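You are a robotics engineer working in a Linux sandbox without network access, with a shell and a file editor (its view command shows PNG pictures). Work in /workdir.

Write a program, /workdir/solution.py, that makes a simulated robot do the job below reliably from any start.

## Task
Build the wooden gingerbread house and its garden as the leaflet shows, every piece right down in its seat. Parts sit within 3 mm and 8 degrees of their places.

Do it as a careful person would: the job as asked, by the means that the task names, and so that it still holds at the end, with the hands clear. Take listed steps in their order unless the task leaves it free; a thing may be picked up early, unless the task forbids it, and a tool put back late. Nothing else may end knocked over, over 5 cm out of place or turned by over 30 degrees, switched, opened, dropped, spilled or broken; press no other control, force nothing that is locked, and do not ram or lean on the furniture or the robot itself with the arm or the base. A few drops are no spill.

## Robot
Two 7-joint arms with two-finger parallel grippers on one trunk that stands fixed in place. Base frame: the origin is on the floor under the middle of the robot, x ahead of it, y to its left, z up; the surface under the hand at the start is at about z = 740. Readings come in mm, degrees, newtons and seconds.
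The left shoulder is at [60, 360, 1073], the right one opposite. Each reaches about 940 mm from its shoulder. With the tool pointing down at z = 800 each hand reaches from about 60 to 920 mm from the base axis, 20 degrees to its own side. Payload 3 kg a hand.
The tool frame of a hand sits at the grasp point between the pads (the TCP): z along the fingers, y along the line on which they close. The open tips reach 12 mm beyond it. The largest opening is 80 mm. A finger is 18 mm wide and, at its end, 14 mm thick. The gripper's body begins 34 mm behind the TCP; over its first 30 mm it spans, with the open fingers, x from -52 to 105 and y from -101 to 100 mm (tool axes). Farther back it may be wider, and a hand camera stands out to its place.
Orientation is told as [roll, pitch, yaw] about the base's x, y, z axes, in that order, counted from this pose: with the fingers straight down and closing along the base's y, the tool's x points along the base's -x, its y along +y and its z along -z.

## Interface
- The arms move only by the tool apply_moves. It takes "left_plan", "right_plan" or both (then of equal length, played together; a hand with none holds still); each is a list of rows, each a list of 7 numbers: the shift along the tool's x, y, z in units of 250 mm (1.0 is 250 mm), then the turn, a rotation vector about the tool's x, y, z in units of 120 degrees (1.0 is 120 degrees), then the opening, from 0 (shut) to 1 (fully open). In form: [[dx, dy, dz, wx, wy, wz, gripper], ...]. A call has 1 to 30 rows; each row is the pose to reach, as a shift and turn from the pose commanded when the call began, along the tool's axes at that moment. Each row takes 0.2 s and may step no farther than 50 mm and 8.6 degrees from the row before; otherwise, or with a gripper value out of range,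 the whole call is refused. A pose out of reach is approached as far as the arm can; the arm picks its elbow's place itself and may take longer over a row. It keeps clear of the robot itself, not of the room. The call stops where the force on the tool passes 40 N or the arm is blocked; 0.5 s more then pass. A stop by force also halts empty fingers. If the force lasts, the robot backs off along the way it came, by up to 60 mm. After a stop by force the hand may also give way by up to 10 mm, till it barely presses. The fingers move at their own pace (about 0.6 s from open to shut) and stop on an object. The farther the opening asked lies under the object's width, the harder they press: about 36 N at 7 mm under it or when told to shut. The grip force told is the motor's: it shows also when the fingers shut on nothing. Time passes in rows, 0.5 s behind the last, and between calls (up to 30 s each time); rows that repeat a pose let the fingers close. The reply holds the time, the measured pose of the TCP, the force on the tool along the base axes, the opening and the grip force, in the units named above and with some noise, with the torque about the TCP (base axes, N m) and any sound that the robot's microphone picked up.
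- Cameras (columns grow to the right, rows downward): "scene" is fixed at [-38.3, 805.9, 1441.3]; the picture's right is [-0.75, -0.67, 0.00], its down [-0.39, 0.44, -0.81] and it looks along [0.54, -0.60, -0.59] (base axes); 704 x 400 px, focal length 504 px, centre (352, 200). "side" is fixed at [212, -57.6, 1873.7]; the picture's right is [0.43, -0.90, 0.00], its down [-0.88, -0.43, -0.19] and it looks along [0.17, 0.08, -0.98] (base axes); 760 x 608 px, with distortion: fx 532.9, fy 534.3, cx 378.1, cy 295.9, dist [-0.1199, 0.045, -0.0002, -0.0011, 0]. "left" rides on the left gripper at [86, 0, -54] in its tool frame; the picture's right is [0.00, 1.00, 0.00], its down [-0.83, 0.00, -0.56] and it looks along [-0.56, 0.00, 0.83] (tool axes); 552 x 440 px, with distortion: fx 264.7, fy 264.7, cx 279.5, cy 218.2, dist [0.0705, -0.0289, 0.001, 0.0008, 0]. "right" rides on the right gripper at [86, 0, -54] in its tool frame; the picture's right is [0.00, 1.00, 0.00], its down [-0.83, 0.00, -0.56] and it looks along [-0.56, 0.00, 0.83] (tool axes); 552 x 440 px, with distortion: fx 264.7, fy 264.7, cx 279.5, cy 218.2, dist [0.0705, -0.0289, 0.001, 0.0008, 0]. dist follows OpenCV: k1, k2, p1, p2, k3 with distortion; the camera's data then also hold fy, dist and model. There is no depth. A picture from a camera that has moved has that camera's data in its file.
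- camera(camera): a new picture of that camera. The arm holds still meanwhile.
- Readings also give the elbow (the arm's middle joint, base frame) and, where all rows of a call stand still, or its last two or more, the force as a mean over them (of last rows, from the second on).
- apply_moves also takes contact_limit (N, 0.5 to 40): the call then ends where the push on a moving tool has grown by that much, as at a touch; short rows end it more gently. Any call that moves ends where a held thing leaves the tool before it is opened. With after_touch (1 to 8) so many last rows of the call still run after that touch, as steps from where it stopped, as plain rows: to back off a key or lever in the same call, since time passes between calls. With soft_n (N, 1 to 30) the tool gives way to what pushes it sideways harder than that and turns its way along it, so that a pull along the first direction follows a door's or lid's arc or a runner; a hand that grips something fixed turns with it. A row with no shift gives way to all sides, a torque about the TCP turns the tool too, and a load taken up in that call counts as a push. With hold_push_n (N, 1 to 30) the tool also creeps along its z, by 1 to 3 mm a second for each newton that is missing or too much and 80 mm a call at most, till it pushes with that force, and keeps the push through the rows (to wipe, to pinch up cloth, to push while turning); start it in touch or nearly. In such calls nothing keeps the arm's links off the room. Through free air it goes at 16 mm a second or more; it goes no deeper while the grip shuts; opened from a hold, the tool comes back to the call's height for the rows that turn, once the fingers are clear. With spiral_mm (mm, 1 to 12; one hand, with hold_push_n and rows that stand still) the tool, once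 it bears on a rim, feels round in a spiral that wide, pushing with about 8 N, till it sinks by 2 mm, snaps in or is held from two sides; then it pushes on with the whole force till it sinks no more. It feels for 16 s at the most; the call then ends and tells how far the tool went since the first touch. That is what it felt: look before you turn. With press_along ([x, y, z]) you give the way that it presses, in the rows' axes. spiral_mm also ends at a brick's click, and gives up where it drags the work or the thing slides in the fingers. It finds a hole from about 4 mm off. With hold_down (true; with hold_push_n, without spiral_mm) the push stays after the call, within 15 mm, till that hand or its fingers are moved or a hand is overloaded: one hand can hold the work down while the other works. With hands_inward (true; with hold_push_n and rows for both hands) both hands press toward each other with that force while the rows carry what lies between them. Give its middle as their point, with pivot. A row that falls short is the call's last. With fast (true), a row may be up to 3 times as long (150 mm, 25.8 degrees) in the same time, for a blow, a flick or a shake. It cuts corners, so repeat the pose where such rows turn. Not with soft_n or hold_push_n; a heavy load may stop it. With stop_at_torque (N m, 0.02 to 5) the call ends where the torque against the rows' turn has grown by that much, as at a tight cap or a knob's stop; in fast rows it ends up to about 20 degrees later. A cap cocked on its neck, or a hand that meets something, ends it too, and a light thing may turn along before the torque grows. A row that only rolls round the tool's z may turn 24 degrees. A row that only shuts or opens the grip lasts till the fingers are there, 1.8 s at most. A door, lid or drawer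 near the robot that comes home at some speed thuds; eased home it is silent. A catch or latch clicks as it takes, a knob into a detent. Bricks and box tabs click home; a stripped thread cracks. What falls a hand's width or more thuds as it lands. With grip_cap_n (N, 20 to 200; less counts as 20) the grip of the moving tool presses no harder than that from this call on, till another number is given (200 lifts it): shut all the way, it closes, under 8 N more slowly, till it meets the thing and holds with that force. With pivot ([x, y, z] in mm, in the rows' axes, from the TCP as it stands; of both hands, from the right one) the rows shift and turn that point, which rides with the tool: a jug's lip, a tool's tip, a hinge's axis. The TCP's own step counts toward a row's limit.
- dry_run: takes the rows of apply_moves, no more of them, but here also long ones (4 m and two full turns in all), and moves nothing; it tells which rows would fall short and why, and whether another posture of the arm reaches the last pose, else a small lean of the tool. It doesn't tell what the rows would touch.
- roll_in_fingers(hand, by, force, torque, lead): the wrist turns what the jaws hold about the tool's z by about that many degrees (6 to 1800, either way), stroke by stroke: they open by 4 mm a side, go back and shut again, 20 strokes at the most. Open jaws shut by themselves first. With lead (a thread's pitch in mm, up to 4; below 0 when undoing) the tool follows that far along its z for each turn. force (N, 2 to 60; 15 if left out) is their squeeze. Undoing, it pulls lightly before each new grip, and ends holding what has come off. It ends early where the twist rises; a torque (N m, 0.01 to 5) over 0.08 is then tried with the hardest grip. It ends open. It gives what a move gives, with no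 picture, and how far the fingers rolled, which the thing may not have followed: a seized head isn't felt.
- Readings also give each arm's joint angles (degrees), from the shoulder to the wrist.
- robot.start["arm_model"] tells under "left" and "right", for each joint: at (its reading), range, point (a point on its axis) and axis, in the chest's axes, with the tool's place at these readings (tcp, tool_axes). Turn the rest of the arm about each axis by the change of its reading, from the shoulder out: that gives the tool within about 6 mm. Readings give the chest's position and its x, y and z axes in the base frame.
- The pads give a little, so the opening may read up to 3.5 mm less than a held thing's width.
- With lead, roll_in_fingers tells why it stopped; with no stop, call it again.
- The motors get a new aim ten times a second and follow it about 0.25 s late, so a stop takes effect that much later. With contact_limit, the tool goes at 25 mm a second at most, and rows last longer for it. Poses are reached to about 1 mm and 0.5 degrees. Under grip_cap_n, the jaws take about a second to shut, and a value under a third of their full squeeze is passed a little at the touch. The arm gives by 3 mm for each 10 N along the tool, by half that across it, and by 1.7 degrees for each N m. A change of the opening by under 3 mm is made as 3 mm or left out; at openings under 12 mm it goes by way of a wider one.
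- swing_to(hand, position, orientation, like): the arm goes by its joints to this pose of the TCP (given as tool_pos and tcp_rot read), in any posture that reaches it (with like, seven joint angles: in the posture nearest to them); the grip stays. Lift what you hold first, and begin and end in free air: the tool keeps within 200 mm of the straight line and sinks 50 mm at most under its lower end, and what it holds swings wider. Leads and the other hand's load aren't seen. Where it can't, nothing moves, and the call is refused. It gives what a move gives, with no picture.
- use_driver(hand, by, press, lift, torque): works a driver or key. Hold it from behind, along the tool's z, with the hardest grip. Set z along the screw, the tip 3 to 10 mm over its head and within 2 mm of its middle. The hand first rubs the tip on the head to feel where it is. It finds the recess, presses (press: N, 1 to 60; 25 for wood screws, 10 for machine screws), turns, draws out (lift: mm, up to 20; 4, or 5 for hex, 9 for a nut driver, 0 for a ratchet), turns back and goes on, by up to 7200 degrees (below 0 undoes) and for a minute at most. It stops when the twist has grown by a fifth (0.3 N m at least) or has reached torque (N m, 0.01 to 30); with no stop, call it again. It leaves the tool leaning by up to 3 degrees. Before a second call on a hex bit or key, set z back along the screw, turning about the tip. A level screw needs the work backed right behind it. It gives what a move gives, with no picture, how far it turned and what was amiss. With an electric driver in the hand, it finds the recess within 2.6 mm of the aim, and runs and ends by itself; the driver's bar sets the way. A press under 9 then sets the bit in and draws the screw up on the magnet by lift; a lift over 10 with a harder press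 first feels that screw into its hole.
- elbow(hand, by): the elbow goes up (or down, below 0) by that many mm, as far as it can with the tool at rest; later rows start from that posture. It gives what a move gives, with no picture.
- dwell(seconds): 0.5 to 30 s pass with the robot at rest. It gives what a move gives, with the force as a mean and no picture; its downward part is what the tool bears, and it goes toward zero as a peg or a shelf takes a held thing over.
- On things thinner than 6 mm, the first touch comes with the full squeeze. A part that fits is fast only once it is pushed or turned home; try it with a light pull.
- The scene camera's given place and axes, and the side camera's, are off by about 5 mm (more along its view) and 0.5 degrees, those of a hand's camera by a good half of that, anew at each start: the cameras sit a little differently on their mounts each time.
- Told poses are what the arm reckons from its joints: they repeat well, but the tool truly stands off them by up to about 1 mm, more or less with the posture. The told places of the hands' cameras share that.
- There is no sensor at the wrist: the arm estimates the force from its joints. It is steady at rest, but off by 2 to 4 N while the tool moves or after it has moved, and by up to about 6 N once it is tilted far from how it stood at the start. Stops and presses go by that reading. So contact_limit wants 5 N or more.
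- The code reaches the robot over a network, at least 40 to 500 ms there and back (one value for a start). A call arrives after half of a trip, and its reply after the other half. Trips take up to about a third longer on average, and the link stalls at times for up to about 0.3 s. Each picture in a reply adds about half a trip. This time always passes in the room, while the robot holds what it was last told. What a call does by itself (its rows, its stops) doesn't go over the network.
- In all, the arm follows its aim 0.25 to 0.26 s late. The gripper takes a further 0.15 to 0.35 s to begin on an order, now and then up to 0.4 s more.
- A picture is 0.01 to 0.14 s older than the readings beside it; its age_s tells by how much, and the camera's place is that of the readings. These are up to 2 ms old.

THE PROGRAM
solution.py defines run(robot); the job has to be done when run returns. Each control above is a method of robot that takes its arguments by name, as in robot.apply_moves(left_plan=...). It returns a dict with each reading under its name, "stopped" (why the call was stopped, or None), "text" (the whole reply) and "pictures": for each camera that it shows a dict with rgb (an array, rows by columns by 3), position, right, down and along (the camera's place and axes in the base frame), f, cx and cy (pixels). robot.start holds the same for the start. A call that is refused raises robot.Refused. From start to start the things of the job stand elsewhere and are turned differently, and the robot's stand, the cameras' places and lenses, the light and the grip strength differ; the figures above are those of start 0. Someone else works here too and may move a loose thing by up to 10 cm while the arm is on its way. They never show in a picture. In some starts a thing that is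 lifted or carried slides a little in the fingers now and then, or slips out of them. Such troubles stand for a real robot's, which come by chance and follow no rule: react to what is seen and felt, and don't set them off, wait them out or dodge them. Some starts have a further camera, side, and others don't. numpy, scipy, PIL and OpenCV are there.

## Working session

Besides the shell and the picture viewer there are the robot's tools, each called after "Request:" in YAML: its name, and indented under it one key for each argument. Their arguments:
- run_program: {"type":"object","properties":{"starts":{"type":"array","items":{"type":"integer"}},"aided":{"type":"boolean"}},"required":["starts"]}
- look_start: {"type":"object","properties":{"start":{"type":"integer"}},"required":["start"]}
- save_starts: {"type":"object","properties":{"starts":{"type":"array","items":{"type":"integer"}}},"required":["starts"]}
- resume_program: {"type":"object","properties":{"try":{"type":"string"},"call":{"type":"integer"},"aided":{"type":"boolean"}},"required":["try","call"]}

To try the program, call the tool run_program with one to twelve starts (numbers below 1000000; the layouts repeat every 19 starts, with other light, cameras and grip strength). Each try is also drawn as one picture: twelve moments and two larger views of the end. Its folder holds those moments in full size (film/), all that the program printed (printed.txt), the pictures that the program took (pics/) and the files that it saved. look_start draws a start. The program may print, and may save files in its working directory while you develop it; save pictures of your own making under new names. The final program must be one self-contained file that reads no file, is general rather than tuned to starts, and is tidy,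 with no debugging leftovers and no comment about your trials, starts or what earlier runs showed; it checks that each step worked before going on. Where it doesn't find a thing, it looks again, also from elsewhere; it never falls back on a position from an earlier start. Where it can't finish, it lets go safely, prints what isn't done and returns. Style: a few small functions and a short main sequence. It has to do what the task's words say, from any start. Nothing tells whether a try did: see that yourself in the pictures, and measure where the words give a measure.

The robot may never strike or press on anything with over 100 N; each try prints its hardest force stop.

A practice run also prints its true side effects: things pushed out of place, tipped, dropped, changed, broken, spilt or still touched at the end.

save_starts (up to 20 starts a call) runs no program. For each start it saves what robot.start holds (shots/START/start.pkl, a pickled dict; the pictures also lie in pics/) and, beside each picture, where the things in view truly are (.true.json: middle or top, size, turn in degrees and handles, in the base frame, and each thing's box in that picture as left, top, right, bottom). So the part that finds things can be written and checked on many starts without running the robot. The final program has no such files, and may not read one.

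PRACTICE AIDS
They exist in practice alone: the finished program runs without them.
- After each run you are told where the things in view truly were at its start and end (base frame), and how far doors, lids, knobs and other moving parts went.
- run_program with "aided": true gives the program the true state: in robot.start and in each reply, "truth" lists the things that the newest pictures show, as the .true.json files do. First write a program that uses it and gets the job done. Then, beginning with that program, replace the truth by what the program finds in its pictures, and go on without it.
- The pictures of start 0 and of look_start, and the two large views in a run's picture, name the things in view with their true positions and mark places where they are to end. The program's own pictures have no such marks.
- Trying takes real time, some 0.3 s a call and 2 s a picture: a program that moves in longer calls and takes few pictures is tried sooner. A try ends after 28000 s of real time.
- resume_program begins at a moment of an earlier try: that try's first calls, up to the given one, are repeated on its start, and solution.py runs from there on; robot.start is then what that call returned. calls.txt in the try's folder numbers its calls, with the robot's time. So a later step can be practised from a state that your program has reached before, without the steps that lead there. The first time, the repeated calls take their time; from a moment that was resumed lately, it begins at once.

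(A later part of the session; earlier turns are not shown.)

```bash
cd /workdir/dev; cat p5_plan.py
```

```text
# ---------------------------------------------------------------- things and grips

class Thing:
    """A deck, a part or a place for a part, with its pose relative to whatever carries it."""

    def __init__(self, kind, local, carrier=None, depth=0.0):
        self.kind, self.shape, self.local, self.carrier = kind, SHAPES[kind], local, carrier
        self.depth = depth          # of a place: how far a part sinks into it
        self.place = None           # of a part: the place that it is in
        self.urgent = False         # of a part: others have been taken down to get at it
        self.misses = 0             # of a part: how often the fingers failed to get it

    @property
    def frame(self):
        return self.carrier.frame @ self.local if self.carrier else self.local

    @property
    def middle(self):
        return apply(self.frame, self.shape.middle)

    def put(self, frame, carrier):
        self.carrier, self.local = carrier, inverse(carrier.frame) @ frame if carrier else frame

    @property
    def way_out(self):
        """The direction in which a part leaves this place, or the place that it is in."""
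        return unit((self.place or self).frame[:3, 2] + Z) if (self.place or self).depth else Z


def nearest_twin(kind, frame, reference):
    """Of the poses in which a part looks the same, the one that is turned least from the reference."""
    return max((frame @ twin for twin in SYMMETRIES[kind]), key=lambda twin: np.trace(twin[:3, :3].T @ reference[:3, :3]))


@dataclasses.dataclass(eq=False)
class Grip:
    frame: np.ndarray           # the tool's pose in the part's frame
    width: float
    cost: float = 0.0
    play: float = 0.25          # degrees by which the part may lean between the pads


SPARE = 8.0                     # by which the fingers open wider than a part
SHORT = 3.0                     # by which a part may be let fall into a spare hole
ROUGH = 20.0                    # the play of a grip in which the part's pose is not known


def upright_grips(width, z, tilts, xs=(0,), yaw=0, floor=-99, play=0.25, cost=0):
    """Grips from above on an upright part, leaning about the line on which the fingers close; the tips stay above the floor."""
    result = []
    for x, tilt in itertools.product(xs, tilts):
        tips = 12 * np.cos(np.radians(tilt)) + 9.3 * abs(np.sin(np.radians(tilt)))
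        frame = turn(Z, yaw) @ shift(x, 0, max(z, floor + 1.5 + tips)) @ turn(Y, tilt) @ DOWN
        result.append(Grip(frame, width, cost + (x / 20) ** 2, play))
    return result


LEANS = (-50, -40, -25, -10, 0, 10, 25, 40, 50)
TILTS = (-50, -40, -33, -28, -15, 0, 15, 30, 40, 45, 49, 55, 62)
UPRIGHT_GRIPS = {
    'post': upright_grips(20, 59, LEANS),
    'wall': upright_grips(6, 81, (-35, -25, -15, 0, 15, 25, 35), (-26, -13, 0, 13, 26)),
    'gable': upright_grips(6, 108, LEANS[1:-1]) + upright_grips(6, 104, LEANS[1:-1], (-24, 24)),
    'beam': upright_grips(14, 13, LEANS[1:-1], (-20, 0, 20), 90) + upright_grips(14, 13, LEANS, (-40, 40), 90),
    'roof': [grip for yaw in range(0, 180, 30) for grip in upright_grips(18, 0, range(-30, 31, 15), yaw=yaw, floor=6, play=2)],
    'chimney': upright_grips(24, 30, LEANS),
    'lollipop': upright_grips(10, 67, LEANS),
    'gumdrop': upright_grips(18, 0, (-43, -40, -37, -20, 0, 20, 40, 55), floor=0),
    'fence': upright_grips(56, 18, LEANS, yaw=90) + upright_grips(6, 22, LEANS)
    + upright_grips(56, 29, range(-35, 36, 7), yaw=90, cost=3)}


def pinches(axis, width, *points):
    """Lines on which the fingers can close on a part, each as (point, direction, width), with their twins."""
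    lines = [(np.array(point, float), np.array(axis, float)) for point in points]
    lines += [(point * (-1, -1, 1), axis * (-1, -1, 1)) for point, axis in lines if point[0] or point[1]]
    return [(point, axis, width) for point, axis in lines]


PINCHES = {
    'post': pinches(Y, 20, (0, 0, 59), (0, 0, 35), (0, 0, 12)),
    'wall': pinches(Y, 6, (0, 0, 77), (28, 0, 77), (30, 0, 43), (28, 0, 10), (0, 0, 10))
    + pinches(X, 79, (0, 0, 72), (0, 0, 43), (0, 0, 15)),
    'gable': pinches(Y, 6, (0, 0, 108), (24, 0, 104), (50, 0, 86), (76, 0, 79), (39, 0, 36), (38, 0, 10), (0, 0, 10))
    + pinches(Z, 14, (82, 0, 79)),
    'beam': pinches(X, 14, (0, 0, 10), (0, 40, 10)) + pinches(Z, 26, (0, 0, 7), (0, 25, 7)),
    'roof': [pinch for yaw in range(0, 180, 30) for pinch in pinches(turn(Z, yaw)[:3, 0], 18, (0, 0, 17))]
    + pinches(X, 60, (0, 0, -3), (0, 25, -3)) + pinches(Z, 6, (0, 52, 3), (30, 52, 3), (-30, 52, 3))
    + pinches(Z, 12, (24, 25, 0), (24, -25, 0)),
    'chimney': pinches(Y, 24, (0, 0, 29)) + pinches(Y, 20, (0, 0, 12)) + pinches(Y, 7, (0, 0, -7)) + pinches(Z, 46, (0, 0, 12)),
    'lollipop': pinches(Y, 10, (0, 0, 65)) + pinches(X, 34, (0, 0, 63)) + pinches(X, 7, (0, 0, 25)) + pinches(Y, 7, (0, 0, 25)),
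    'gumdrop': pinches(Y, 18, (0, 0, 7), (0, 0, 12)) + pinches(Y, 8, (0, 0, -10)) + pinches(Z, 32, (0, 0, 4)),
    'fence': pinches(Y, 6, (0, 0, 14), (18, 0, 14)) + pinches(X, 56, (0, 0, 18), (0, 0, 8))}


@functools.cache
def fingers(opening):
    return Solids([apply(frame, hull.points) for frame in finger_frames(opening) for hull in FINGER.hulls])


def pinch_poses(line, toward):
    """The two poses of the tool that close on this line and point as nearly as they can toward that direction."""
    point, axis = line
    along = unit(toward - axis * (toward @ axis))
    return [pose(point, np.c_[np.cross(axis, along), axis, along]) @ half for half in HALF_TURNS]


def drawn_back(tool, width, room):
    """Draws the tool back, so that it grips nearer to a corner of the pads, till the tips are clear; also tells how far."""
    corner = np.array([-7.9 * np.clip(4 * tool[2, 0], -1, 1), 0, 10.4])
    for share in (0, 0.3, 0.5, 0.6, 0.7, 0.8, 0.9, 0.95, 1):
        if room.clearance(fingers(width + SPARE), tool @ shift(*-share * corner), 3) > (1.6 if share < 0.85 else 0.75):
            return tool @ shift(*-share * corner), share
    return None, 1


def fitted_grips(kind, frame, room):
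    """Grips on a part that lies in this pose."""
    result = []
    twin = frame @ min(SYMMETRIES[kind], key=lambda twin: abs((frame @ twin)[2, 1]).round(2))
    for point, axis, width in PINCHES[kind]:
        line = apply(twin, point), twin[:3, :3] @ axis
        for upright, tilt in itertools.product(pinch_poses(line, -Z) if abs(line[1][2]) < 0.8 else [], TILTS):
            tool, share = drawn_back(upright @ turn(Y, tilt), width, room)
            if tool is not None:
                result.append(Grip(inverse(frame) @ tool, width, 1 + share + 2 * (width > 70), 2))
    return result


def rough_grips(part, room, bearing):
    """Grips from all sides across a part, which turns somehow as the fingers close on it."""
    cloud, widest, result = apply(part.frame, part.shape.cloud), 25 if part.kind in PLATES else 72, []
    points = np.unique([part.shape.middle] + [point for point, _, _ in PINCHES[part.kind]], axis=0)
    for point, yaw, tilt in itertools.product(apply(part.frame, points), range(0, 360, 15), (-30, 0, 25, 45)):
        tool = pose(point, bearing[:3, :3]) @ turn(Z, yaw) @ turn(Y, tilt) @ DOWN
        local = apply(inverse(tool), cloud)
        span = local[(np.abs(local[:, 0]) < 13) & (local[:, 2] < 14), 1]
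        width = int(np.ptp(span)) + 2
        tool, share = drawn_back(tool @ shift(y=(span.min() + span.max()) / 2), width, room) if width < widest else (None, 1)
        if tool is not None:
            lever = np.linalg.norm((point - part.middle)[:2])
            result.append(Grip(inverse(part.frame) @ tool, width, share + width / 12 + lever / 25, ROUGH))
    return result


@functools.cache
def usual_grips(kind):
    """The grips for a part that stands, and those for one that lies on the table."""
    lying = [shift(z=TABLE_Z) @ rest for rest in RESTS[kind] if abs(rest[2, 2]) < 0.5]
    return UPRIGHT_GRIPS[kind] + [grip for frame in lying for grip in fitted_grips(kind, frame, Room([(SHAPES[kind], frame)]))]


# ---------------------------------------------------------------- free ways

class Room:
    """What a hand has to keep clear of: the table, and shapes each with its pose."""

    def __init__(self, solids):
        self.cloud = np.concatenate([np.zeros((1, 3))] + [apply(frame, shape.cloud) for shape, frame in solids]).T.astype(np.float32)
        self.flats = [(shape, inverse(frame)) for shape, frame in solids if shape in map(SHAPES.get, FIXTURES)]

    def clearance(self, solids, frame, enough=16):
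        corners = apply(frame, solids.corners)
        low, high = corners.min(0) - enough, corners.max(0) + enough
        near = self.cloud[:, ((self.cloud > low[:, None]) & (self.cloud < high[:, None])).all(0)].T
        near = apply(inverse(frame), near)
        near = near[((near > solids.corners.min(0) - enough) & (near < solids.corners.max(0) + enough)).all(1)]
        return min(corners[:, 2].min() - TABLE_Z, solids.distances(near).min(initial=enough),
                   *[shape.distances(apply(to_shape, corners)).min() for shape, to_shape in self.flats])

    def crowding(self, tools, width, margin):
        """The cost of passing through these poses with open fingers; infinite where the palm lacks that margin."""
        palm, tips = 12, 3.5
        for tool in tools:
            palm = min(palm, self.clearance(PALM, tool, max(palm, 0)))
            tips = min(tips, self.clearance(fingers(width + SPARE), tool, tips))
            if palm < margin or tips < 0.7:
                return np.inf
        return ((12 - palm) / 4) ** 2 + ((3.5 - tips) / 1.8) ** 2


def slides_off(tool, way_out):
    """Tells whether open fingers can leave a part in this direction."""
    return abs(tool[:3, 1] @ way_out) < 0.1 and tool[:3, 2] @ way_out < -0.4


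def backed(tool, distance, way_out):
    """The pose this far along the way by which an open hand comes to a part and leaves it."""
    back = 0 if slides_off(tool, way_out) else min(distance, 25)
    return shift(*(distance - back) * way_out) @ tool @ shift(z=-back)


def strain(margins):
    return np.where(margins > 2, (np.maximum(20 - margins, 0) / 9) ** 2, np.inf)


def route(hand, room, end, load=None, start=None):
    """Poses that lead the hand to the end, with its load (a shape and its pose) over whatever stands on the way.

    Every joint turns the direct way.
    """
    start, first = (hand.frame, hand.joints) if start is None else (start, hand.chain.solve(start[None])[0][0])
    six, last = twist(inverse(start) @ end), hand.chain.solve(end[None])[0][0]
    count = int(max(np.linalg.norm(six[:3]) / 33, np.linalg.norm(six[3:]) / 6.5, np.abs(last - first).max() / 9)) + 2
    angles = np.linspace(first, last, count)
    across = np.array([start, *hand.chain.forward(angles)[0][1:-1], end])
    across[:, 2, 3] = np.linspace(start[2, 3], end[2, 3], count)
    movers = [(PALM, pose()), (fingers(round(max(hand.width, hand.opening))), pose())] + [load] * bool(load)

    def free_height(tool, joints):
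        bodies = [(solids, tool @ local) for solids, local in movers] + [(WRIST, hand.chain.wrist(tool, joints))]
        return tool[2, 3] + next((lift for lift in np.arange(0, 1170 - tool[2, 3], 12)
                                  if all(room.clearance(solids, shift(z=lift) @ frame) >= 15 for solids, frame in bodies)), 0)

    heights = maximum_filter1d(list(map(free_height, across, angles)), 3)
    across[:, 2, 3] = np.minimum(np.maximum.accumulate(heights), np.maximum.accumulate(heights[::-1])[::-1])
    return [*across, end]


def sampled(poses, count=10):
    return [poses[k] for k in np.linspace(0, len(poses) - 1, count).astype(int)]


def viewpoint(point, distance, yaw, pitch):
    """The tool's pose at which its camera looks at the point."""
    tool = turn(Z, yaw) @ turn(Y, pitch) @ DOWN
    return shift(*(point - apply(tool @ MOUNT, distance * Z))) @ tool


# ---------------------------------------------------------------- planning how a part gets to its place

Way = collections.namedtuple('Way', 'cost twin out')    # the twin turns the part's frame for a grip; out is the way to leave
Leg = collections.namedtuple('Leg', 'cost hand grip start place end taker drags', defaults=[None, False])
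HEIGHTS = (0, 10, 25, 45, 70, 100)


def ways_to_hold(site, place, holds, solids):
    """For each of these pairs of a hand and a grip, the best way to hold a part at this place, if there is one."""
    room, result = Room(solids), {}
    near = Room([*solids, (place.shape, place.frame)])
    loose = place in site.things and not place.place
    frames = shift(z=SHORT * (place in site.stores)) @ place.frame @ np.array(SYMMETRIES[place.kind])

    @functools.cache
    def snags(out):
        return min(room.clearance(place.shape, shift(*height * np.array(out)) @ place.frame, 1) for height in HEIGHTS[2:]) < -1.5

    @functools.cache
    def best_way(grip, number):
        twin, tool, ways = SYMMETRIES[place.kind][number], frames[number] @ grip.frame, []
        for extra, out in ((0, place.way_out), (0.5, -tool[:3, 2]))[:1 + (loose and tool[2, 2] > -0.98)]:
            cost = near.crowding([backed(tool, height, out) for height in HEIGHTS], grip.width, site.margin)
            if cost < np.inf and not slides_off(tool, out):
                cost = max(cost, room.crowding([shift(*height * out) @ tool for height in HEIGHTS], grip.width, site.margin))
            cost += extra + 8 * (cost < np.inf and loose and snags(tuple(out.round(1))))
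            ways.append(Way(cost + 4 * sum(np.abs(twist(inverse(tool) @ failed)).max() < 9 for failed in site.failures), twin, out))
        return min(ways, key=lambda way: way.cost)

    @functools.cache
    def above_ground(grip):
        tools = frames[:1 if grip.play == ROUGH else None] @ grip.frame
        corners = np.r_[PALM.corners, fingers(grip.width + SPARE).corners] @ tools[:, :3, :3].transpose(0, 2, 1) + tools[:, None, :3, 3]
        heights = corners[..., 2] - site.level_at(corners.reshape(-1, 3)).reshape(len(tools), -1)
        free = (heights.min(1) > 0.7) & (tools[:, 2, 2] < 0.1) & (tools[:, 2, 3] - 207 * tools[:, 2, 2] > TABLE_Z + 110)
        return [(grip, number, tools[number]) for number in np.flatnonzero(free)]

    for hand in site.hands:
        cases = [case for holder, grip in holds if holder is hand for case in above_ground(grip)]
        if not cases:
            continue
        tools = np.array([tool for _, _, tool in cases])
        joints, margins = hand.chain.solve(tools)
        costs = (np.degrees(np.arccos(np.minimum(-tools[:, 2, 2], 1))) / 30) ** 2 + strain(margins)
        for k in np.argsort(costs):
            grip, number, tool = cases[k]
            least = result[hand, grip].cost if (hand, grip) in result else np.inf
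            if costs[k] < least and costs[k] + best_way(grip, number).cost < least:
                gap = room.clearance(WRIST, hand.chain.wrist(tool, joints[k]), 40)
                cost = costs[k] + best_way(grip, number).cost + ((40 - gap) / 12) ** 2
                if gap > 4 + site.margin and cost < least:
                    result[hand, grip] = best_way(grip, number)._replace(cost=cost)
    return result


def ways_to_pick(site, part, solids, rough=False):
    if part.carrier in site.hands:
        held = dataclasses.replace(part.carrier.grip, frame=inverse(part.local), cost=0)
        return {(part.carrier, held): Way(0, pose(), Z)} if rough or held.play < ROUGH else {}
    grips = UPRIGHT_GRIPS[part.kind] if part.frame[2, 2] > 0.5 else []
    if not part.place:
        room = Room([*solids, (part.shape, part.frame)])
        grips = rough_grips(part, room, site.decks['board'].frame) if rough else grips + fitted_grips(part.kind, part.frame, room)
    return ways_to_hold(site, part, list(itertools.product(site.hands, grips)), solids)


def spare_holes(site, kind):
    return [place for place in site.stores if place.kind == kind and site.is_empty(place)]


def steady_rests(kind):
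    return [rest for rest in RESTS[kind] if rest[2, 2] > 0.9] if kind == 'roof' else \
        [rest for rest in RESTS[kind] if abs(rest[2, 2]) < 0.5 or rest[2, 2] > 0.9 and kind == 'beam']


def lowered(shape, frame, points):
    """The shape turned as in this pose, over the origin and with the lowest of these points at z = 0."""
    frame = pose(rotation=frame[:3, :3]) @ shift(*-shape.middle)
    return shift(z=-apply(frame, points)[:, 2].min()) @ frame


def spare_spots(site, kind, rests, solids, count):
    """Poses just above free spots of the table, in which a part rests in one of these ways; the roomiest first."""
    room, spots = Room(solids), []
    for x, y in RANDOM.uniform((site.bounds[0, 0] + 40, -550), (700, 550), (80 * count, 2)):
        frame = shift(x, y, TABLE_Z + 2) @ turn(Z, RANDOM.uniform(0, 360)) @ rests[RANDOM.integers(len(rests))]
        corners = apply(frame, SHAPES[kind].corners)[:, :2]
        if len(spots) < 3 * count and (corners > site.bounds[0] + 35).all() and (corners < site.bounds[1] - 35).all():
            if room.clearance(SHAPES[kind], shift(z=18) @ frame, 20) >= 19.9:
                spots.append((room.clearance(SHAPES[kind], shift(z=60) @ frame, 62), Thing(kind, frame)))
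    return [spot for _, spot in sorted(spots, key=lambda pair: -pair[0])[:count]]


def hands_apart(giver, taker):
    """Tells whether two hands with these grips can come to a part and leave it without touching each other."""
    other = inverse(giver.frame) @ taker.frame
    if np.linalg.norm(other[:3, 3]) < 22 or other[2, 2] > 0.3:
        return False
    room = Room([(shape, shift(z=1500) @ frame) for shape, frame in hand_bodies(giver.width + SPARE)])
    return all(room.clearance(solids, shift(z=1500 + leave) @ other @ shift(z=-come)) > gap
               for come, leave in ((0, 0), (30, 0), (70, 0), (0, 30), (0, 70))
               for solids, gap in ((PALM, 14), (fingers(taker.width + SPARE), 5)))


def meeting(room, giver, giver_grip, taker, taker_grip, shape):
    """A pose in the air at which both hands reach a part with these grips, and its cost."""
    count = 3000
    frames = placed(Rotation.random(count, RANDOM).as_matrix(), np.tile(shape.middle, (count, 1)),
                    RANDOM.uniform((380, -200, 900), (640, 200, 1080), (count, 3)))
    ends = [(hand, frames @ grip.frame) for hand, grip in ((giver, giver_grip), (taker, taker_grip))]
    costs = sum(4 * np.maximum(tools[:, 2, 2] + 0.5, 0) ** 2 + 4 * np.maximum(hand.sign * tools[:, 1, 2] + 0.4, 0) ** 2
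                for hand, tools in ends) + (frames[:, 2, 3] - 900) / 100
    picks = np.argsort(costs)[:120]
    costs = costs[picks] + sum(strain(hand.chain.solve(tools[picks] @ shift(z=-40))[1] - 5) for hand, tools in ends)
    for cost, k in sorted(zip(costs, picks))[:30]:
        if cost < np.inf and all(room.clearance(solids, frame, 40) >= 40 for solids, frame in
                                 [(shape, frames[k])] + [(PALM, tools[k] @ shift(z=-back)) for _, tools in ends for back in (0, 80)]):
            if all(room.clearance(WRIST, hand.chain.wrist(tools[k], hand.chain.solve(tools[k][None])[0][0]), 30) >= 30
                   for hand, tools in ends):
                return frames[k], cost
    return None, np.inf


def handovers(part, start, onward, solids, count=5):
    """Legs at whose end the other hand takes the part."""
    pairs = [(way.cost + grip.cost + cost + 10, hand, grip, way, taker, Grip(twin @ taken.frame, taken.width, 0, taken.play))
             for (hand, grip), way in start.items() for (taker, taken), cost in onward.items() if taker is not hand
             for twin in SYMMETRIES[part.kind][::len(SYMMETRIES[part.kind]) // 5 + 1]]
    pairs.sort(key=lambda pair: pair[0] + 3 * (pair[2].frame[:3, 2] @ pair[5].frame[:3, 2]))
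    room, legs = Room(solids), []
    for cost, hand, grip, way, taker, taken in itertools.islice((p for p in pairs[:4000] if hands_apart(p[2], p[5])), 3 * count):
        frame, extra = meeting(room, hand, grip, taker, taken, part.shape) if len(legs) < count else (None, np.inf)
        if frame is not None:
            legs.append(Leg(cost + extra, hand, grip, way, Thing(part.kind, frame), Way(0, pose(), Z), (taker, taken)))
    return legs


def plan(site, part, goal):
    """The first leg of the easiest way to the goal: direct, or by way of a spare hole, a free spot or the other hand."""
    solids, kind = site.solids(part), part.kind
    start, onward, legs = ways_to_pick(site, part, solids), {}, []
    detour = 16 if kind in PLATES else 6        # the rack's slots are tight and have no lead-in

    def consider(place, grips):
        ways = ways_to_hold(site, place, {*start, *onward, *itertools.product(site.hands, grips)}, solids)
        beyond = 0 if place is goal else detour + min((ways[hold].cost + onward[hold] for hold in ways if hold in onward), default=np.inf)
        for (hand, grip), way in ways.items() if beyond < np.inf else ():
            cost = way.cost + grip.cost + beyond
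            onward[hand, grip] = min(cost, onward.get((hand, grip), np.inf))
            if (hand, grip) in start:
                legs.append(Leg(cost + start[hand, grip].cost, hand, grip, start[hand, grip], place, way))

    holes = [place for place in spare_holes(site, kind) if place is not goal]
    for places, grips, margin in (([goal], UPRIGHT_GRIPS[kind], 10), (holes, UPRIGHT_GRIPS[kind], 22), ([goal, *holes[:2]], usual_grips(kind), 22)):
        for place in places if start else ():
            consider(place, grips)
        if not onward:
            return None
        if leg := first_in_reach(site, part, legs, min(onward.values()) + margin):
            return leg
    for place in spare_spots(site, kind, steady_rests(kind), solids, 24):
        if len({leg.place for leg in legs if not leg.place.depth}) < 4:
            consider(place, [])
    return first_in_reach(site, part, legs + handovers(part, start, onward, solids), np.inf)


def plan_away(site, part, holes=True):
    """A leg that just takes a part to a spare hole or a free spot; failing all else with a rough grip, and turned as it is."""
    solids, kind = site.solids(part), part.kind
    anyhow = [[lowered(part.shape, part.frame, part.shape.corners)]] * (not part.place)
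    if part.carrier in site.hands:
        tips = apply(inverse(part.local), fingers(OPEN).corners)
        anyhow.append([lowered(part.shape, DOWN @ part.local, np.r_[part.shape.corners, tips])])
    for rough in (False, True)[:1 if part.place else 2]:
        start = ways_to_pick(site, part, solids, rough)
        start = dict(sorted(start.items(), key=lambda item: item[1].cost + item[0][1].cost)[:40])
        for rests in ([None] * holes + [steady_rests(kind)]) * (not rough) + anyhow if start else ():
            places = spare_spots(site, kind, rests, solids, 10) if rests else spare_holes(site, kind)
            legs = [Leg(start[hand, grip].cost + grip.cost + way.cost, hand, grip, start[hand, grip], place, way)
                    for place in places for (hand, grip), way in ways_to_hold(site, place, start, solids).items()]
            if leg := first_in_reach(site, part, legs, np.inf):
                return leg
    return None


def drag_spots(site, part, room):
    """Spots nearby to which a lying plate can be dragged without meeting anything; the nearest first."""
    centre, moves = pose(part.middle), RANDOM.normal(size=(500, 6)) * (60, 60, 0, 0, 0, 30)
    for six in sorted(moves[np.abs(moves[:, 5]) < 65], key=np.linalg.norm):
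        path = [centre @ untwist(share * six) @ inverse(centre) @ part.frame for share in np.linspace(0.1, 1, 8)]
        middle = part.middle + six[:3]
        end = rested(part.shape, path[-1], site.level_at(middle[None])[0])
        if (middle[:2] > site.bounds[0] + 60).all() and (middle[:2] < site.bounds[1] - 60).all() and end[2, 3] < middle[2] + 2 \
                and all(room.clearance(part.shape, shift(z=2.5) @ frame, 1) > 0 for frame in [end, *path]):
            yield Thing(part.kind, end)


def plan_drag(site, part):
    """A leg that drags a lying plate, under two fingertips, to a spot where it can be gripped."""
    solids, up = site.solids(part), part.frame[:3, 1] * np.sign(part.frame[2, 1])
    if part.kind not in PLATES or part.carrier or up[2] < 0.85:
        return None
    face = inverse(part.frame) @ pose(part.middle + 3 * up, Rotation.align_vectors([up], [Z])[0].as_matrix())
    grips = [Grip(face @ grip.frame, grip.width, 0, ROUGH) for yaw in range(0, 360, 20)
             for grip in upright_grips(24, 0, (-25, 0, 25, 40), yaw=yaw, floor=1)]
    start, legs = ways_to_hold(site, part, list(itertools.product(site.hands, grips)), solids), []
    for number, spot in enumerate(itertools.islice(drag_spots(site, part, Room(solids)), 60 if start else 0)):
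        if len({leg.place for leg in legs}) > 5:
            break
        onward = [way.cost + grip.cost for (_, grip), way in ways_to_pick(site, spot, solids).items()]
        legs += [Leg(start[hand, grip].cost + way.cost + 2 * min(onward) + number / 6, hand, grip, start[hand, grip], spot, way, drags=True)
                 for (hand, grip), way in (ways_to_hold(site, spot, start, solids) if onward else {}).items()]
    return first_in_reach(site, part, legs, np.inf)


def first_in_reach(site, part, legs, limit):
    """The cheapest leg under the limit that the robot says it can follow; those that it cannot are taken off the list."""
    legs.sort(key=lambda leg: leg.cost)
    for leg in [leg for leg in legs[:25] if leg.cost < limit]:
        hand, poses, room = leg.hand, [], Room(site.solids(part))
        site.park(site.other(hand))
        for place, way, load in ((part, leg.start, None), (leg.place, leg.end, (part.shape, inverse(leg.grip.frame))))[part.carrier is hand:]:
            tool = place.frame @ way.twin @ leg.grip.frame
            above = shift(*(max(place.depth, 25) + 55) * way.out) @ tool
            poses += sampled(route(hand, room, above, load, poses[-1] if poses else None)[:-1]) + [tool, above]
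        if hand.reaches(poses):
            return leg
        del legs[0]
    return None
```

```bash
cd /workdir/dev; cat p6_site.py
```

```text
# ---------------------------------------------------------------- keeping track of the table

SURVEY = [(510, 60, 0, 22), (660, 130, -20, 25), (630, 420, 0, 30), (430, 280, 0, 30), (500, 520, 0, 22)]   # x, y, yaw, pitch
AROUND = [(300, -80, 30), (260, -130, 25), (280, -40, 5), (280, 60, 30), (250, 30, 40), (250, 0, 10)]   # distance, yaw, pitch
DEPTHS = {'post': 12, 'wall': 70, 'gable': 70, 'beam': 8, 'roof': 9.5, 'chimney': 11, 'lollipop': 12, 'gumdrop': 12, 'fence': 12}
STAND_INS = {'lollipop': 'chimney', 'chimney': 'lollipop'}      # parts with the same peg
MARGINS = (2.5, 0, -3)                  # kept round the palm's rough model: as a rule, and where nothing else will do
LEVEL = [3, 3, 0.5, 0.1, 0.1, 3]        # how far a thing that rests on a level top may be off: shifts and turns
SEATED = [0.6, 0.6, 0.3, 0.7, 0.7, 2]   # the same for a part in its place,
RAISED = [0.5, 0.5, 2.5, 1, 1, 2]       # for one that may not be right down,
LEANING = [1.5, 1.5, 1.5, 2, 2, 2]      # for one that leans on something,
FREE = [4, 4, 4, 8, 8, 8]               # and for one that has only just been found


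class Site:
    """The two hands and all that is known to be on the table."""

    def __init__(self, robot):
        self.hands = [Hand(robot, side) for side in ('left', 'right')]
        self.things, self.decks, self.bounds = [], {}, None
        self.seats, self.stores = [], []        # the places where parts belong, and those where they can stand meanwhile
        self.lost, self.failures = [], []       # parts to be looked for, and poses of the tool that did not work
        self.margin = MARGINS[0]

    def around(self, *without):
        """The things, less these and what they carry."""
        return [t for t in self.things if t not in without and t.carrier not in without]

    def solids(self, *without):
        return [(t.shape, t.frame) for t in self.around(*without)]

    def part_in(self, place):
        return next((t for t in self.things if t.place is place), None)

    def is_empty(self, place):
        return all(np.linalg.norm((t.frame - place.frame)[:3, 3]) > 5 for t in self.things if t.kind in SEATS)

    def other(self, hand):
        return self.hands[hand is self.hands[0]]

    def by_nearness(self, point):
        return sorted(self.hands, key=lambda hand: -hand.sign * point[1])

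    def level_at(self, points):
        """The height of the table or the deck under each point."""
        levels = np.full(len(points), TABLE_Z)
        for deck in self.decks.values():
            levels[over(deck, points)] = TABLE_Z + DECK
        return levels

    # ------------------------------------------------------------ getting about

    def go(self, hand, end):
        room, load = Room(self.solids(hand) + self.other(hand).bodies), hand.load and (hand.load.shape, hand.load.local)
        if not hand.move(*route(hand, room, end, load)) and (hand.stopped or not hand.move(*route(hand, room, end, load))):
            raise Trouble(f'the {hand.side} hand was stopped on its way')

    def park(self, hand):
        end = shift(400, 540 * hand.sign, 1080) @ DOWN
        if np.linalg.norm(hand.frame[:3, 3] - end[:3, 3]) > 20:
            self.go(hand, end)
            hand.relax()

    def travel(self, hand, end, beyond=None):
        """Brings the hand to a pose, with the other one out of the way; checks that the arm has room to go on beyond."""
        self.park(self.other(hand))
        try:
            self.go(hand, end)
            if beyond is not None and Room(self.solids(hand)).clearance(WRIST, hand.chain.wrist(beyond, hand.joints)) < 0:
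                self.park(hand)
                raise Trouble(f'the {hand.side} forearm has no room')
        except Trouble as trouble:
            self.failures += [beyond] * 2 * (beyond is not None and not isinstance(trouble, Slip))
            raise

    def look_from(self, hand, choices):
        """For each list of poses, takes a picture from the first that the hand can take up freely."""
        room, views = Room(self.solids()), []
        for tools in choices:
            for tool, joints, margin in zip(tools, *hand.chain.solve(np.array(tools))):
                bodies = (PALM, tool), (fingers(OPEN), tool), (WRIST, hand.chain.wrist(tool, joints))
                if margin > 5 and min(room.clearance(*body, 40) for body in bodies) >= 30:
                    hand.opening = OPEN
                    self.travel(hand, tool)
                    views.append(hand.look())
                    break
        return views

    def overview(self, hand, offset=(0, 0)):
        return self.look_from(hand, [[viewpoint((x + offset[0], y * hand.sign + offset[1], TABLE_Z), 400, yaw * hand.sign, pitch)]
                                     for x, y, yaw, pitch in SURVEY])

    def circle_views(self, hand, point, scale=1.0):
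        return self.look_from(hand, [[viewpoint(point, scale * distance + more, yaw * hand.sign, pitch) for more in (0, 50, 100)]
                                     for distance, yaw, pitch in AROUND])

    # ------------------------------------------------------------ finding things

    def search(self, kind, shape, views, without=(), near=None, reach=140, tumbled=False, hints=()):
        """The likeliest pose in which the views show such a thing, or None."""
        others, count = self.solids(*without), int(2500 / len(views) ** 0.5)
        evidence = [Evidence(view, others) for view in views]

        def possible(frames, level=None):
            middles = frames[:, :3, :3] @ shape.middle + frames[:, :3, 3]
            keep = ((middles[:, :2] > self.bounds[0] - 10) & (middles[:, :2] < self.bounds[1] + 10)).all(1)
            keep &= kind in FIXTURES or level is None or self.level_at(middles) == level
            keep &= near is None or np.linalg.norm((middles - near)[:, :2], axis=1) < reach
            return list(frames[keep & (kind != 'leaflet' or frames[:, 0, 1] > 0.8)])

        def judged(frame, spread):
            frame, share = fit(shape, frame, views, spread, others=others)
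            likely = kind in FIXTURES or share > 0.45 and self.could_lie(shape, frame, without)
            return frame, likely * share * likeness(shape, frame[None], evidence, 200)[0] * (0.93 if spread is FREE else 1), spread

        frames = [frame for level in (TABLE_Z, TABLE_Z + DECK)[:1 if kind in FIXTURES else 2] for rest in RESTS[kind]
                  for shown in evidence for frame in possible(resting_guesses(shape, shift(z=level) @ rest, shown, count), level)]
        frames = climb(shape, np.array(frames), evidence, [2 + shape.radius / 12] * 2 + [0, 0, 0, 5]) if frames else []
        results = [judged(frame, LEVEL) for frame in frames[:5]] + [judged(frame, FREE) for frame in hints]
        if tumbled:
            frames = [frame for shown in evidence for frame in possible(tumbled_guesses(shape, shown, 8 * count))]
            frames = climb(shape, np.array(frames), evidence, [3 + shape.radius / 15] * 3 + [9] * 3, 90, 14) if frames else []
            results += [judged(frame, FREE) for frame in frames[:6]]
            results += [judged(place.frame, RAISED) for place in self.stores + self.seats if place.kind == kind and self.is_empty(place)]
        if not results:
            return None
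        frame, _, spread = best(results)
        results += [judged(frame @ shift(*shape.middle) @ turn(axis, 180) @ shift(*-shape.middle), spread)
                    for axis in (X, Y, Z) if kind != 'leaflet' and (spread is FREE or abs(frame[2, :3] @ axis) > 0.99)]
        frame, score, _ = best(results)
        note('search', kind, [(apply(f, shape.middle).round(), round(f[2, 2], 2), round(c, 2)) for f, c, _ in sorted(results, key=lambda r: -r[1])[:4]], views=views, show=[(shape, frame)], others=others)  #D
        return frame if score > (0.25 if kind in FIXTURES else 0.35) else None

    def could_lie(self, shape, frame, without):
        """Tells whether a part at this pose touches something without being far inside it."""
        if any(t.shape is shape and np.linalg.norm(t.middle - apply(frame, shape.middle)) < 10 for t in self.around(*without)):
            return False
        sunk = any(place.shape is shape and np.linalg.norm((place.frame - frame)[:3, 3]) < 16 for place in self.stores + self.seats)
        return sunk or -7 < Room(self.solids(*without)).clearance(shape, frame) < 5

    def discover(self, kind, views, **options):
        """Adds a part that the views show and that is not known yet."""
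        frame = self.search(kind, SHAPES[kind], views, **options)
        if frame is not None:
            self.things.append(Thing(kind, frame))
            self.lodge(self.things[-1])
        return frame is not None

    def lodge(self, part):
        """Notes the place that a part is right down in, if there is one."""
        part.place = None
        for place in self.stores + self.seats:
            if place.kind == part.kind and not self.part_in(place) \
                    and is_down(part.kind, unsunk(part.frame, place), seat_pose(self, place)):
                part.place = place
        part.put(unsunk(part.frame, part.place), part.place and part.place.carrier)

    def rounds(self, near):
        """Sets of views from round a point, and then from all over the table."""
        views = []
        for hand in self.by_nearness(near):
            views = views + self.circle_views(hand, near * (1, 1, 0) + (TABLE_Z + DECK) * Z)
            yield views
        for offset in ((0, 0), (90, 60), (-70, -60)):
            yield sum((self.overview(hand, offset) for hand in self.hands), [])

    def find(self, kind, near):
        """Looks for a part till it is found, and makes sure of it from close by."""
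        for views in filter(None, self.rounds(near)):
            self.verify(views)
            frame = self.search(kind, SHAPES[kind], views, tumbled=True)
            if frame is not None:
                point = apply(frame, SHAPES[kind].middle)
                close = self.circle_views(self.by_nearness(point)[0], point, 0.6 + SHAPES[kind].radius / 300)
                self.follow_decks(close)
                if self.discover(kind, close if len(close) > 2 else close + views, near=point, reach=60, tumbled=True, hints=[frame]):
                    return True
        return False

    def lose(self, part):
        part.put(part.frame, None)
        self.things.remove(part)
        self.lost.append(part)

    def take_stock(self):
        while self.lost and not any(hand.load for hand in self.hands):
            self.find(self.lost[0].kind, self.lost[0].middle)
            self.lost.pop(0)

    # ------------------------------------------------------------ the first look round

    def survey(self):
        """Finds the decks and the leaflet, gauges both cameras on the board, and finds the loose parts."""
        views = {hand: self.overview(hand) for hand in self.hands}
        for hand in self.hands:
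            find_pads(hand, views[hand])
        self.bounds = table_bounds(sum(views.values(), []))
        for kind in FIXTURES:
            self.add_fixture(kind, sum(views.values(), []))
        self.gauge_cameras(views)
        seen = sum(views.values(), [])
        self.follow_decks(seen)
        leaflet = next(t for t in self.things if t.kind == 'leaflet')
        self.refit(leaflet, seen, LEVEL, rested(leaflet.shape, leaflet.frame, TABLE_Z))
        for kind in ('roof', 'beam', 'chimney', 'gumdrop'):
            self.lost += [Thing(kind, self.decks['board'].frame) for _ in SEATS[kind] if not self.discover(kind, seen)]

    def add_fixture(self, kind, views):
        shape = Assembly([(SHAPES[name], seat) for name, seat in [(kind, pose()), *STOCK.get(kind, [])]])
        frame = self.search(kind, shape, views)
        if frame is None:
            frame = self.search(kind, shape, sum((self.overview(hand, (-60, 0)) for hand in self.hands), []))
        if frame is None:
            raise Trouble(f'the {kind} is not to be found')
        thing = Thing(kind, frame)
        self.things.append(thing)
        if kind not in STOCK:
            return
        self.decks[kind] = thing
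        for name, seats in {'board': SEATS, 'tray': TRAY_SEATS, 'rack': RACK_SEATS}[kind].items():
            for seat in seats:
                place = Thing(name, seat, thing, 13 if kind == 'rack' else DEPTHS[name])
                (self.seats if kind == 'board' else self.stores).append(place)
                if name in STAND_INS and (kind, name) != ('board', 'chimney'):
                    self.stores.append(Thing(STAND_INS[name], seat, thing, DEPTHS[STAND_INS[name]]))
                if any(seat is stocked for _, stocked in STOCK[kind]):
                    self.things.append(Thing(name, seat, thing))
                    self.things[-1].place = place

    def gauge_cameras(self, views):
        """Finds where each camera sits on its hand, and shifts each arm's frame so that both agree on the board."""
        board, found = self.decks['board'], {}
        for hand in self.hands[::-1]:
            views[hand] += self.circle_views(hand, board.middle)
            found[hand] = calibrate(hand, views[hand], board.shape, board.local)
            board.local = rested(board.shape, found[hand], TABLE_Z)
        for hand in self.hands:
            hand.offset = shift(*(board.frame - found[hand])[:3, 3])
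            for view in views[hand]:
                view.tool = hand.offset @ view.tool
            note('mount', hand.side, twist(hand.mount @ inverse(MOUNT)), hand.offset[:3, 3], hand.tint)  #D

    # ------------------------------------------------------------ measuring known things

    def follow(self, deck, views, *without):
        """Measures a deck anew, together with the parts in it."""
        whole = Assembly([(deck.shape, pose())] + [(t.shape, t.local) for t in self.around(*without) if t.carrier is deck])
        others, guess = self.solids(deck), rested(deck.shape, deck.frame, TABLE_Z)
        frame, share = fit(whole, guess, views, LEVEL, others=others)
        note('follow', deck.kind, twist(inverse(deck.frame) @ frame), share, views=views, show=[(whole, frame)], others=others)  #D
        if share < 0.6:
            guesses = [guess @ shift(*aside) for aside in circle(0, 0, 6, 6)]
            guesses += [self.search(deck.kind, whole, views, [deck], deck.middle)] if share < 0.45 else []
            refits = [fit(whole, start, views, LEVEL, others=others) for start in guesses if start is not None]
            if best(refits)[1] > share + 0.12:
                frame, share = best(refits)
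                note('REFOLLOW', deck.kind, twist(inverse(deck.frame) @ frame), share, views=views, show=[(whole, frame)], others=others)  #D
        if share < 0.3:
            raise Trouble(f'the {deck.kind} is not where it was')
        deck.local = frame

    def follow_decks(self, views):
        for deck in self.decks.values():
            if sum(view.shows(deck.middle[None], fingers=False)[0] for view in views) > 1:
                with contextlib.suppress(Trouble):
                    self.follow(deck, views)

    def focus(self, place, views):
        """Measures a deck more finely near this place, by the holes round it."""
        deck = place.carrier
        others = [(t.shape, t.frame) for t in self.things if t is not deck]
        deck.local, share = fit(deck.shape.marks_near(place.local[:3, 3], 45), deck.frame, views,
                                [1.5, 1.5, 1, 0.05, 0.05, 0.2], place.frame, others, (3, 3, 2, 1.5, 1.5))

    def refit(self, part, views, spread, guess=None):
        """Measures a part anew; gives the share of its edges that were found."""
        others = self.solids(part) + (part.carrier.bodies if part.carrier in self.hands else [])
        frame, share = fit(part.shape, part.frame if guess is None else guess, views, spread, others=others)
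        note('refit', part.kind, twist(inverse(part.frame) @ frame), share, views=views, show=[(part.shape, frame)], others=others)  #D
        if share > 0.3:
            part.put(unsunk(frame, part.place), part.carrier)
        return share

    def refit_placed(self, part, views):
        """Measures a part that is down in a place, where it may lean as far as its play allows."""
        known, seat = part.frame, nearest_twin(part.kind, seat_pose(self, part.place), part.frame)
        share = self.refit(part, views, SEATED, seat)
        if share < 0.65:
            leaning = [known] + [seat @ turn((*axis, 0), 1) for axis in np.r_[circle(0, 0, 1.7, 4), circle(0, 0, 3.4, 8)]]
            guess, better = best(fit(part.shape, guess, views, SEATED, others=self.solids(part)) for guess in leaning)
            if better > share + 0.1:
                return self.refit(part, views, SEATED, guess)
        return share

    def refit_loose(self, part, views):
        part.local = shift(z=max(TABLE_Z - apply(part.frame, part.shape.corners)[:, 2].min(), 0)) @ part.frame
        rest = rested(part.shape, part.frame, self.level_at(part.middle[None])[0])
        resting = np.abs(apply(rest, part.shape.corners) - apply(part.frame, part.shape.corners)).max() < 2.5
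        return self.refit(part, views, LEVEL, rest) if resting else self.refit(part, views, LEANING)

    def locate(self, part, views):
        """Measures a part before it is gripped; notes it as lost if it is gone."""
        if part.carrier in self.hands:
            self.refit(part, views, LEANING)
            return
        if part.place:
            self.follow(part.carrier, views)
        share = self.refit_placed(part, views) if part.place else self.refit_loose(part, views)
        least = 0.55 if part.kind in PLATES and not part.place else 0.4
        if share < least + 0.1 and not part.place:
            frame = self.search(part.kind, part.shape, views, [part], part.middle, hints=[part.frame])
            if frame is not None and fit(part.shape, frame, views, LEVEL, others=self.solids(part))[1] > share + 0.1:
                part.local = nearest_twin(part.kind, frame, part.frame)
                share = self.refit_loose(part, views)
        if share < least:
            self.lose(part)
            raise Trouble(f'the {part.kind} is not where it was')

    def verify(self, views):
        """Checks that the parts which these views show well are still where they were; notes the others as lost."""
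        self.follow_decks(views)
        for part in [t for t in self.things if t.kind in SEATS and (t.place or t).depth < 20]:
            others = self.solids(part)
            showing = [view for view in views if np.linalg.norm(view.camera[:3, 3] - part.middle) < 380
                       and len(visible_edges(part.shape, part.frame, view, others)) > 0.4 * len(facing_edges(part.shape, part.frame, view))]
            if len(showing) > 1:
                share = self.refit(part, showing, RAISED) if part.place else self.refit_loose(part, showing)
                if share < 0.3 or part.place and not is_down(part.kind, part.frame, seat_pose(self, part.place)):
                    self.lose(part)


def over(deck, points):
    """Tells which points lie over a deck."""
    return deck.shape.distances(apply(inverse(deck.frame), points) * (1, 1, 0) - 0.5 * Z)[:, 0] < 0


def rested(shape, frame, level):
    """The pose nearest to this one in which the shape rests on a top at that level."""
    rest = shape.resting(-frame[2, :3])
    rotation = frame[:3, :3] @ rest[:3, :3].T
    rest = turn(Z, np.degrees(np.arctan2(rotation[1, 0] - rotation[0, 1], rotation[0, 0] + rotation[1, 1]))) @ rest
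    return shift(*(apply(frame, shape.middle) - apply(rest, shape.middle))[:2], level) @ rest


def unsunk(frame, place):
    """This measured pose of a part, raised if it lies a little deeper than the place allows, as it may in a view from above."""
    sunk = place.frame[2, 3] - frame[2, 3] if place else 0
    return shift(z=sunk * (0 < sunk < 8)) @ frame


def is_down(kind, frame, seat):
    """Tells whether a part is right down in a seat; pegs and grooves leave no room to be down and yet off to a side."""
    error = twist(inverse(nearest_twin(kind, seat, frame)) @ frame)
    aside = 1 if kind in ('beam', 'roof') else 0.5
    return np.linalg.norm(error[:3] * (aside, aside, 1)) < 2.4 and np.linalg.norm(error[3:]) < 7


def bearers_of(site, place):
    kind = {'beam': 'gable', 'roof': 'gable', 'chimney': 'beam'}.get(place.kind) if place in site.seats else None
    return [part for part in site.things if part.kind == kind and part.place in site.seats]


def seat_pose(site, place):
    """Where a part has to go: the beam, the roof and the chimney follow the parts that bear them."""
    bearers = bearers_of(site, place)
    if not bearers:
        return place.frame
    top = (120 if bearers[0].kind == 'gable' else 20) * Z
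    offsets = [apply(part.frame, top) - apply(part.place.frame, top) for part in bearers]
    middle = shift(*np.mean(offsets, axis=0)[:2])
    if len(bearers) == 1:
        return middle @ place.frame
    line = bearers[0].place.middle - bearers[1].place.middle
    yaw = np.degrees(np.cross(line, offsets[0] - offsets[1])[2] / (line @ line))
    centre = (bearers[0].place.middle + bearers[1].place.middle) / 2
    return middle @ shift(*centre) @ turn(Z, yaw) @ shift(*-centre) @ place.frame
```

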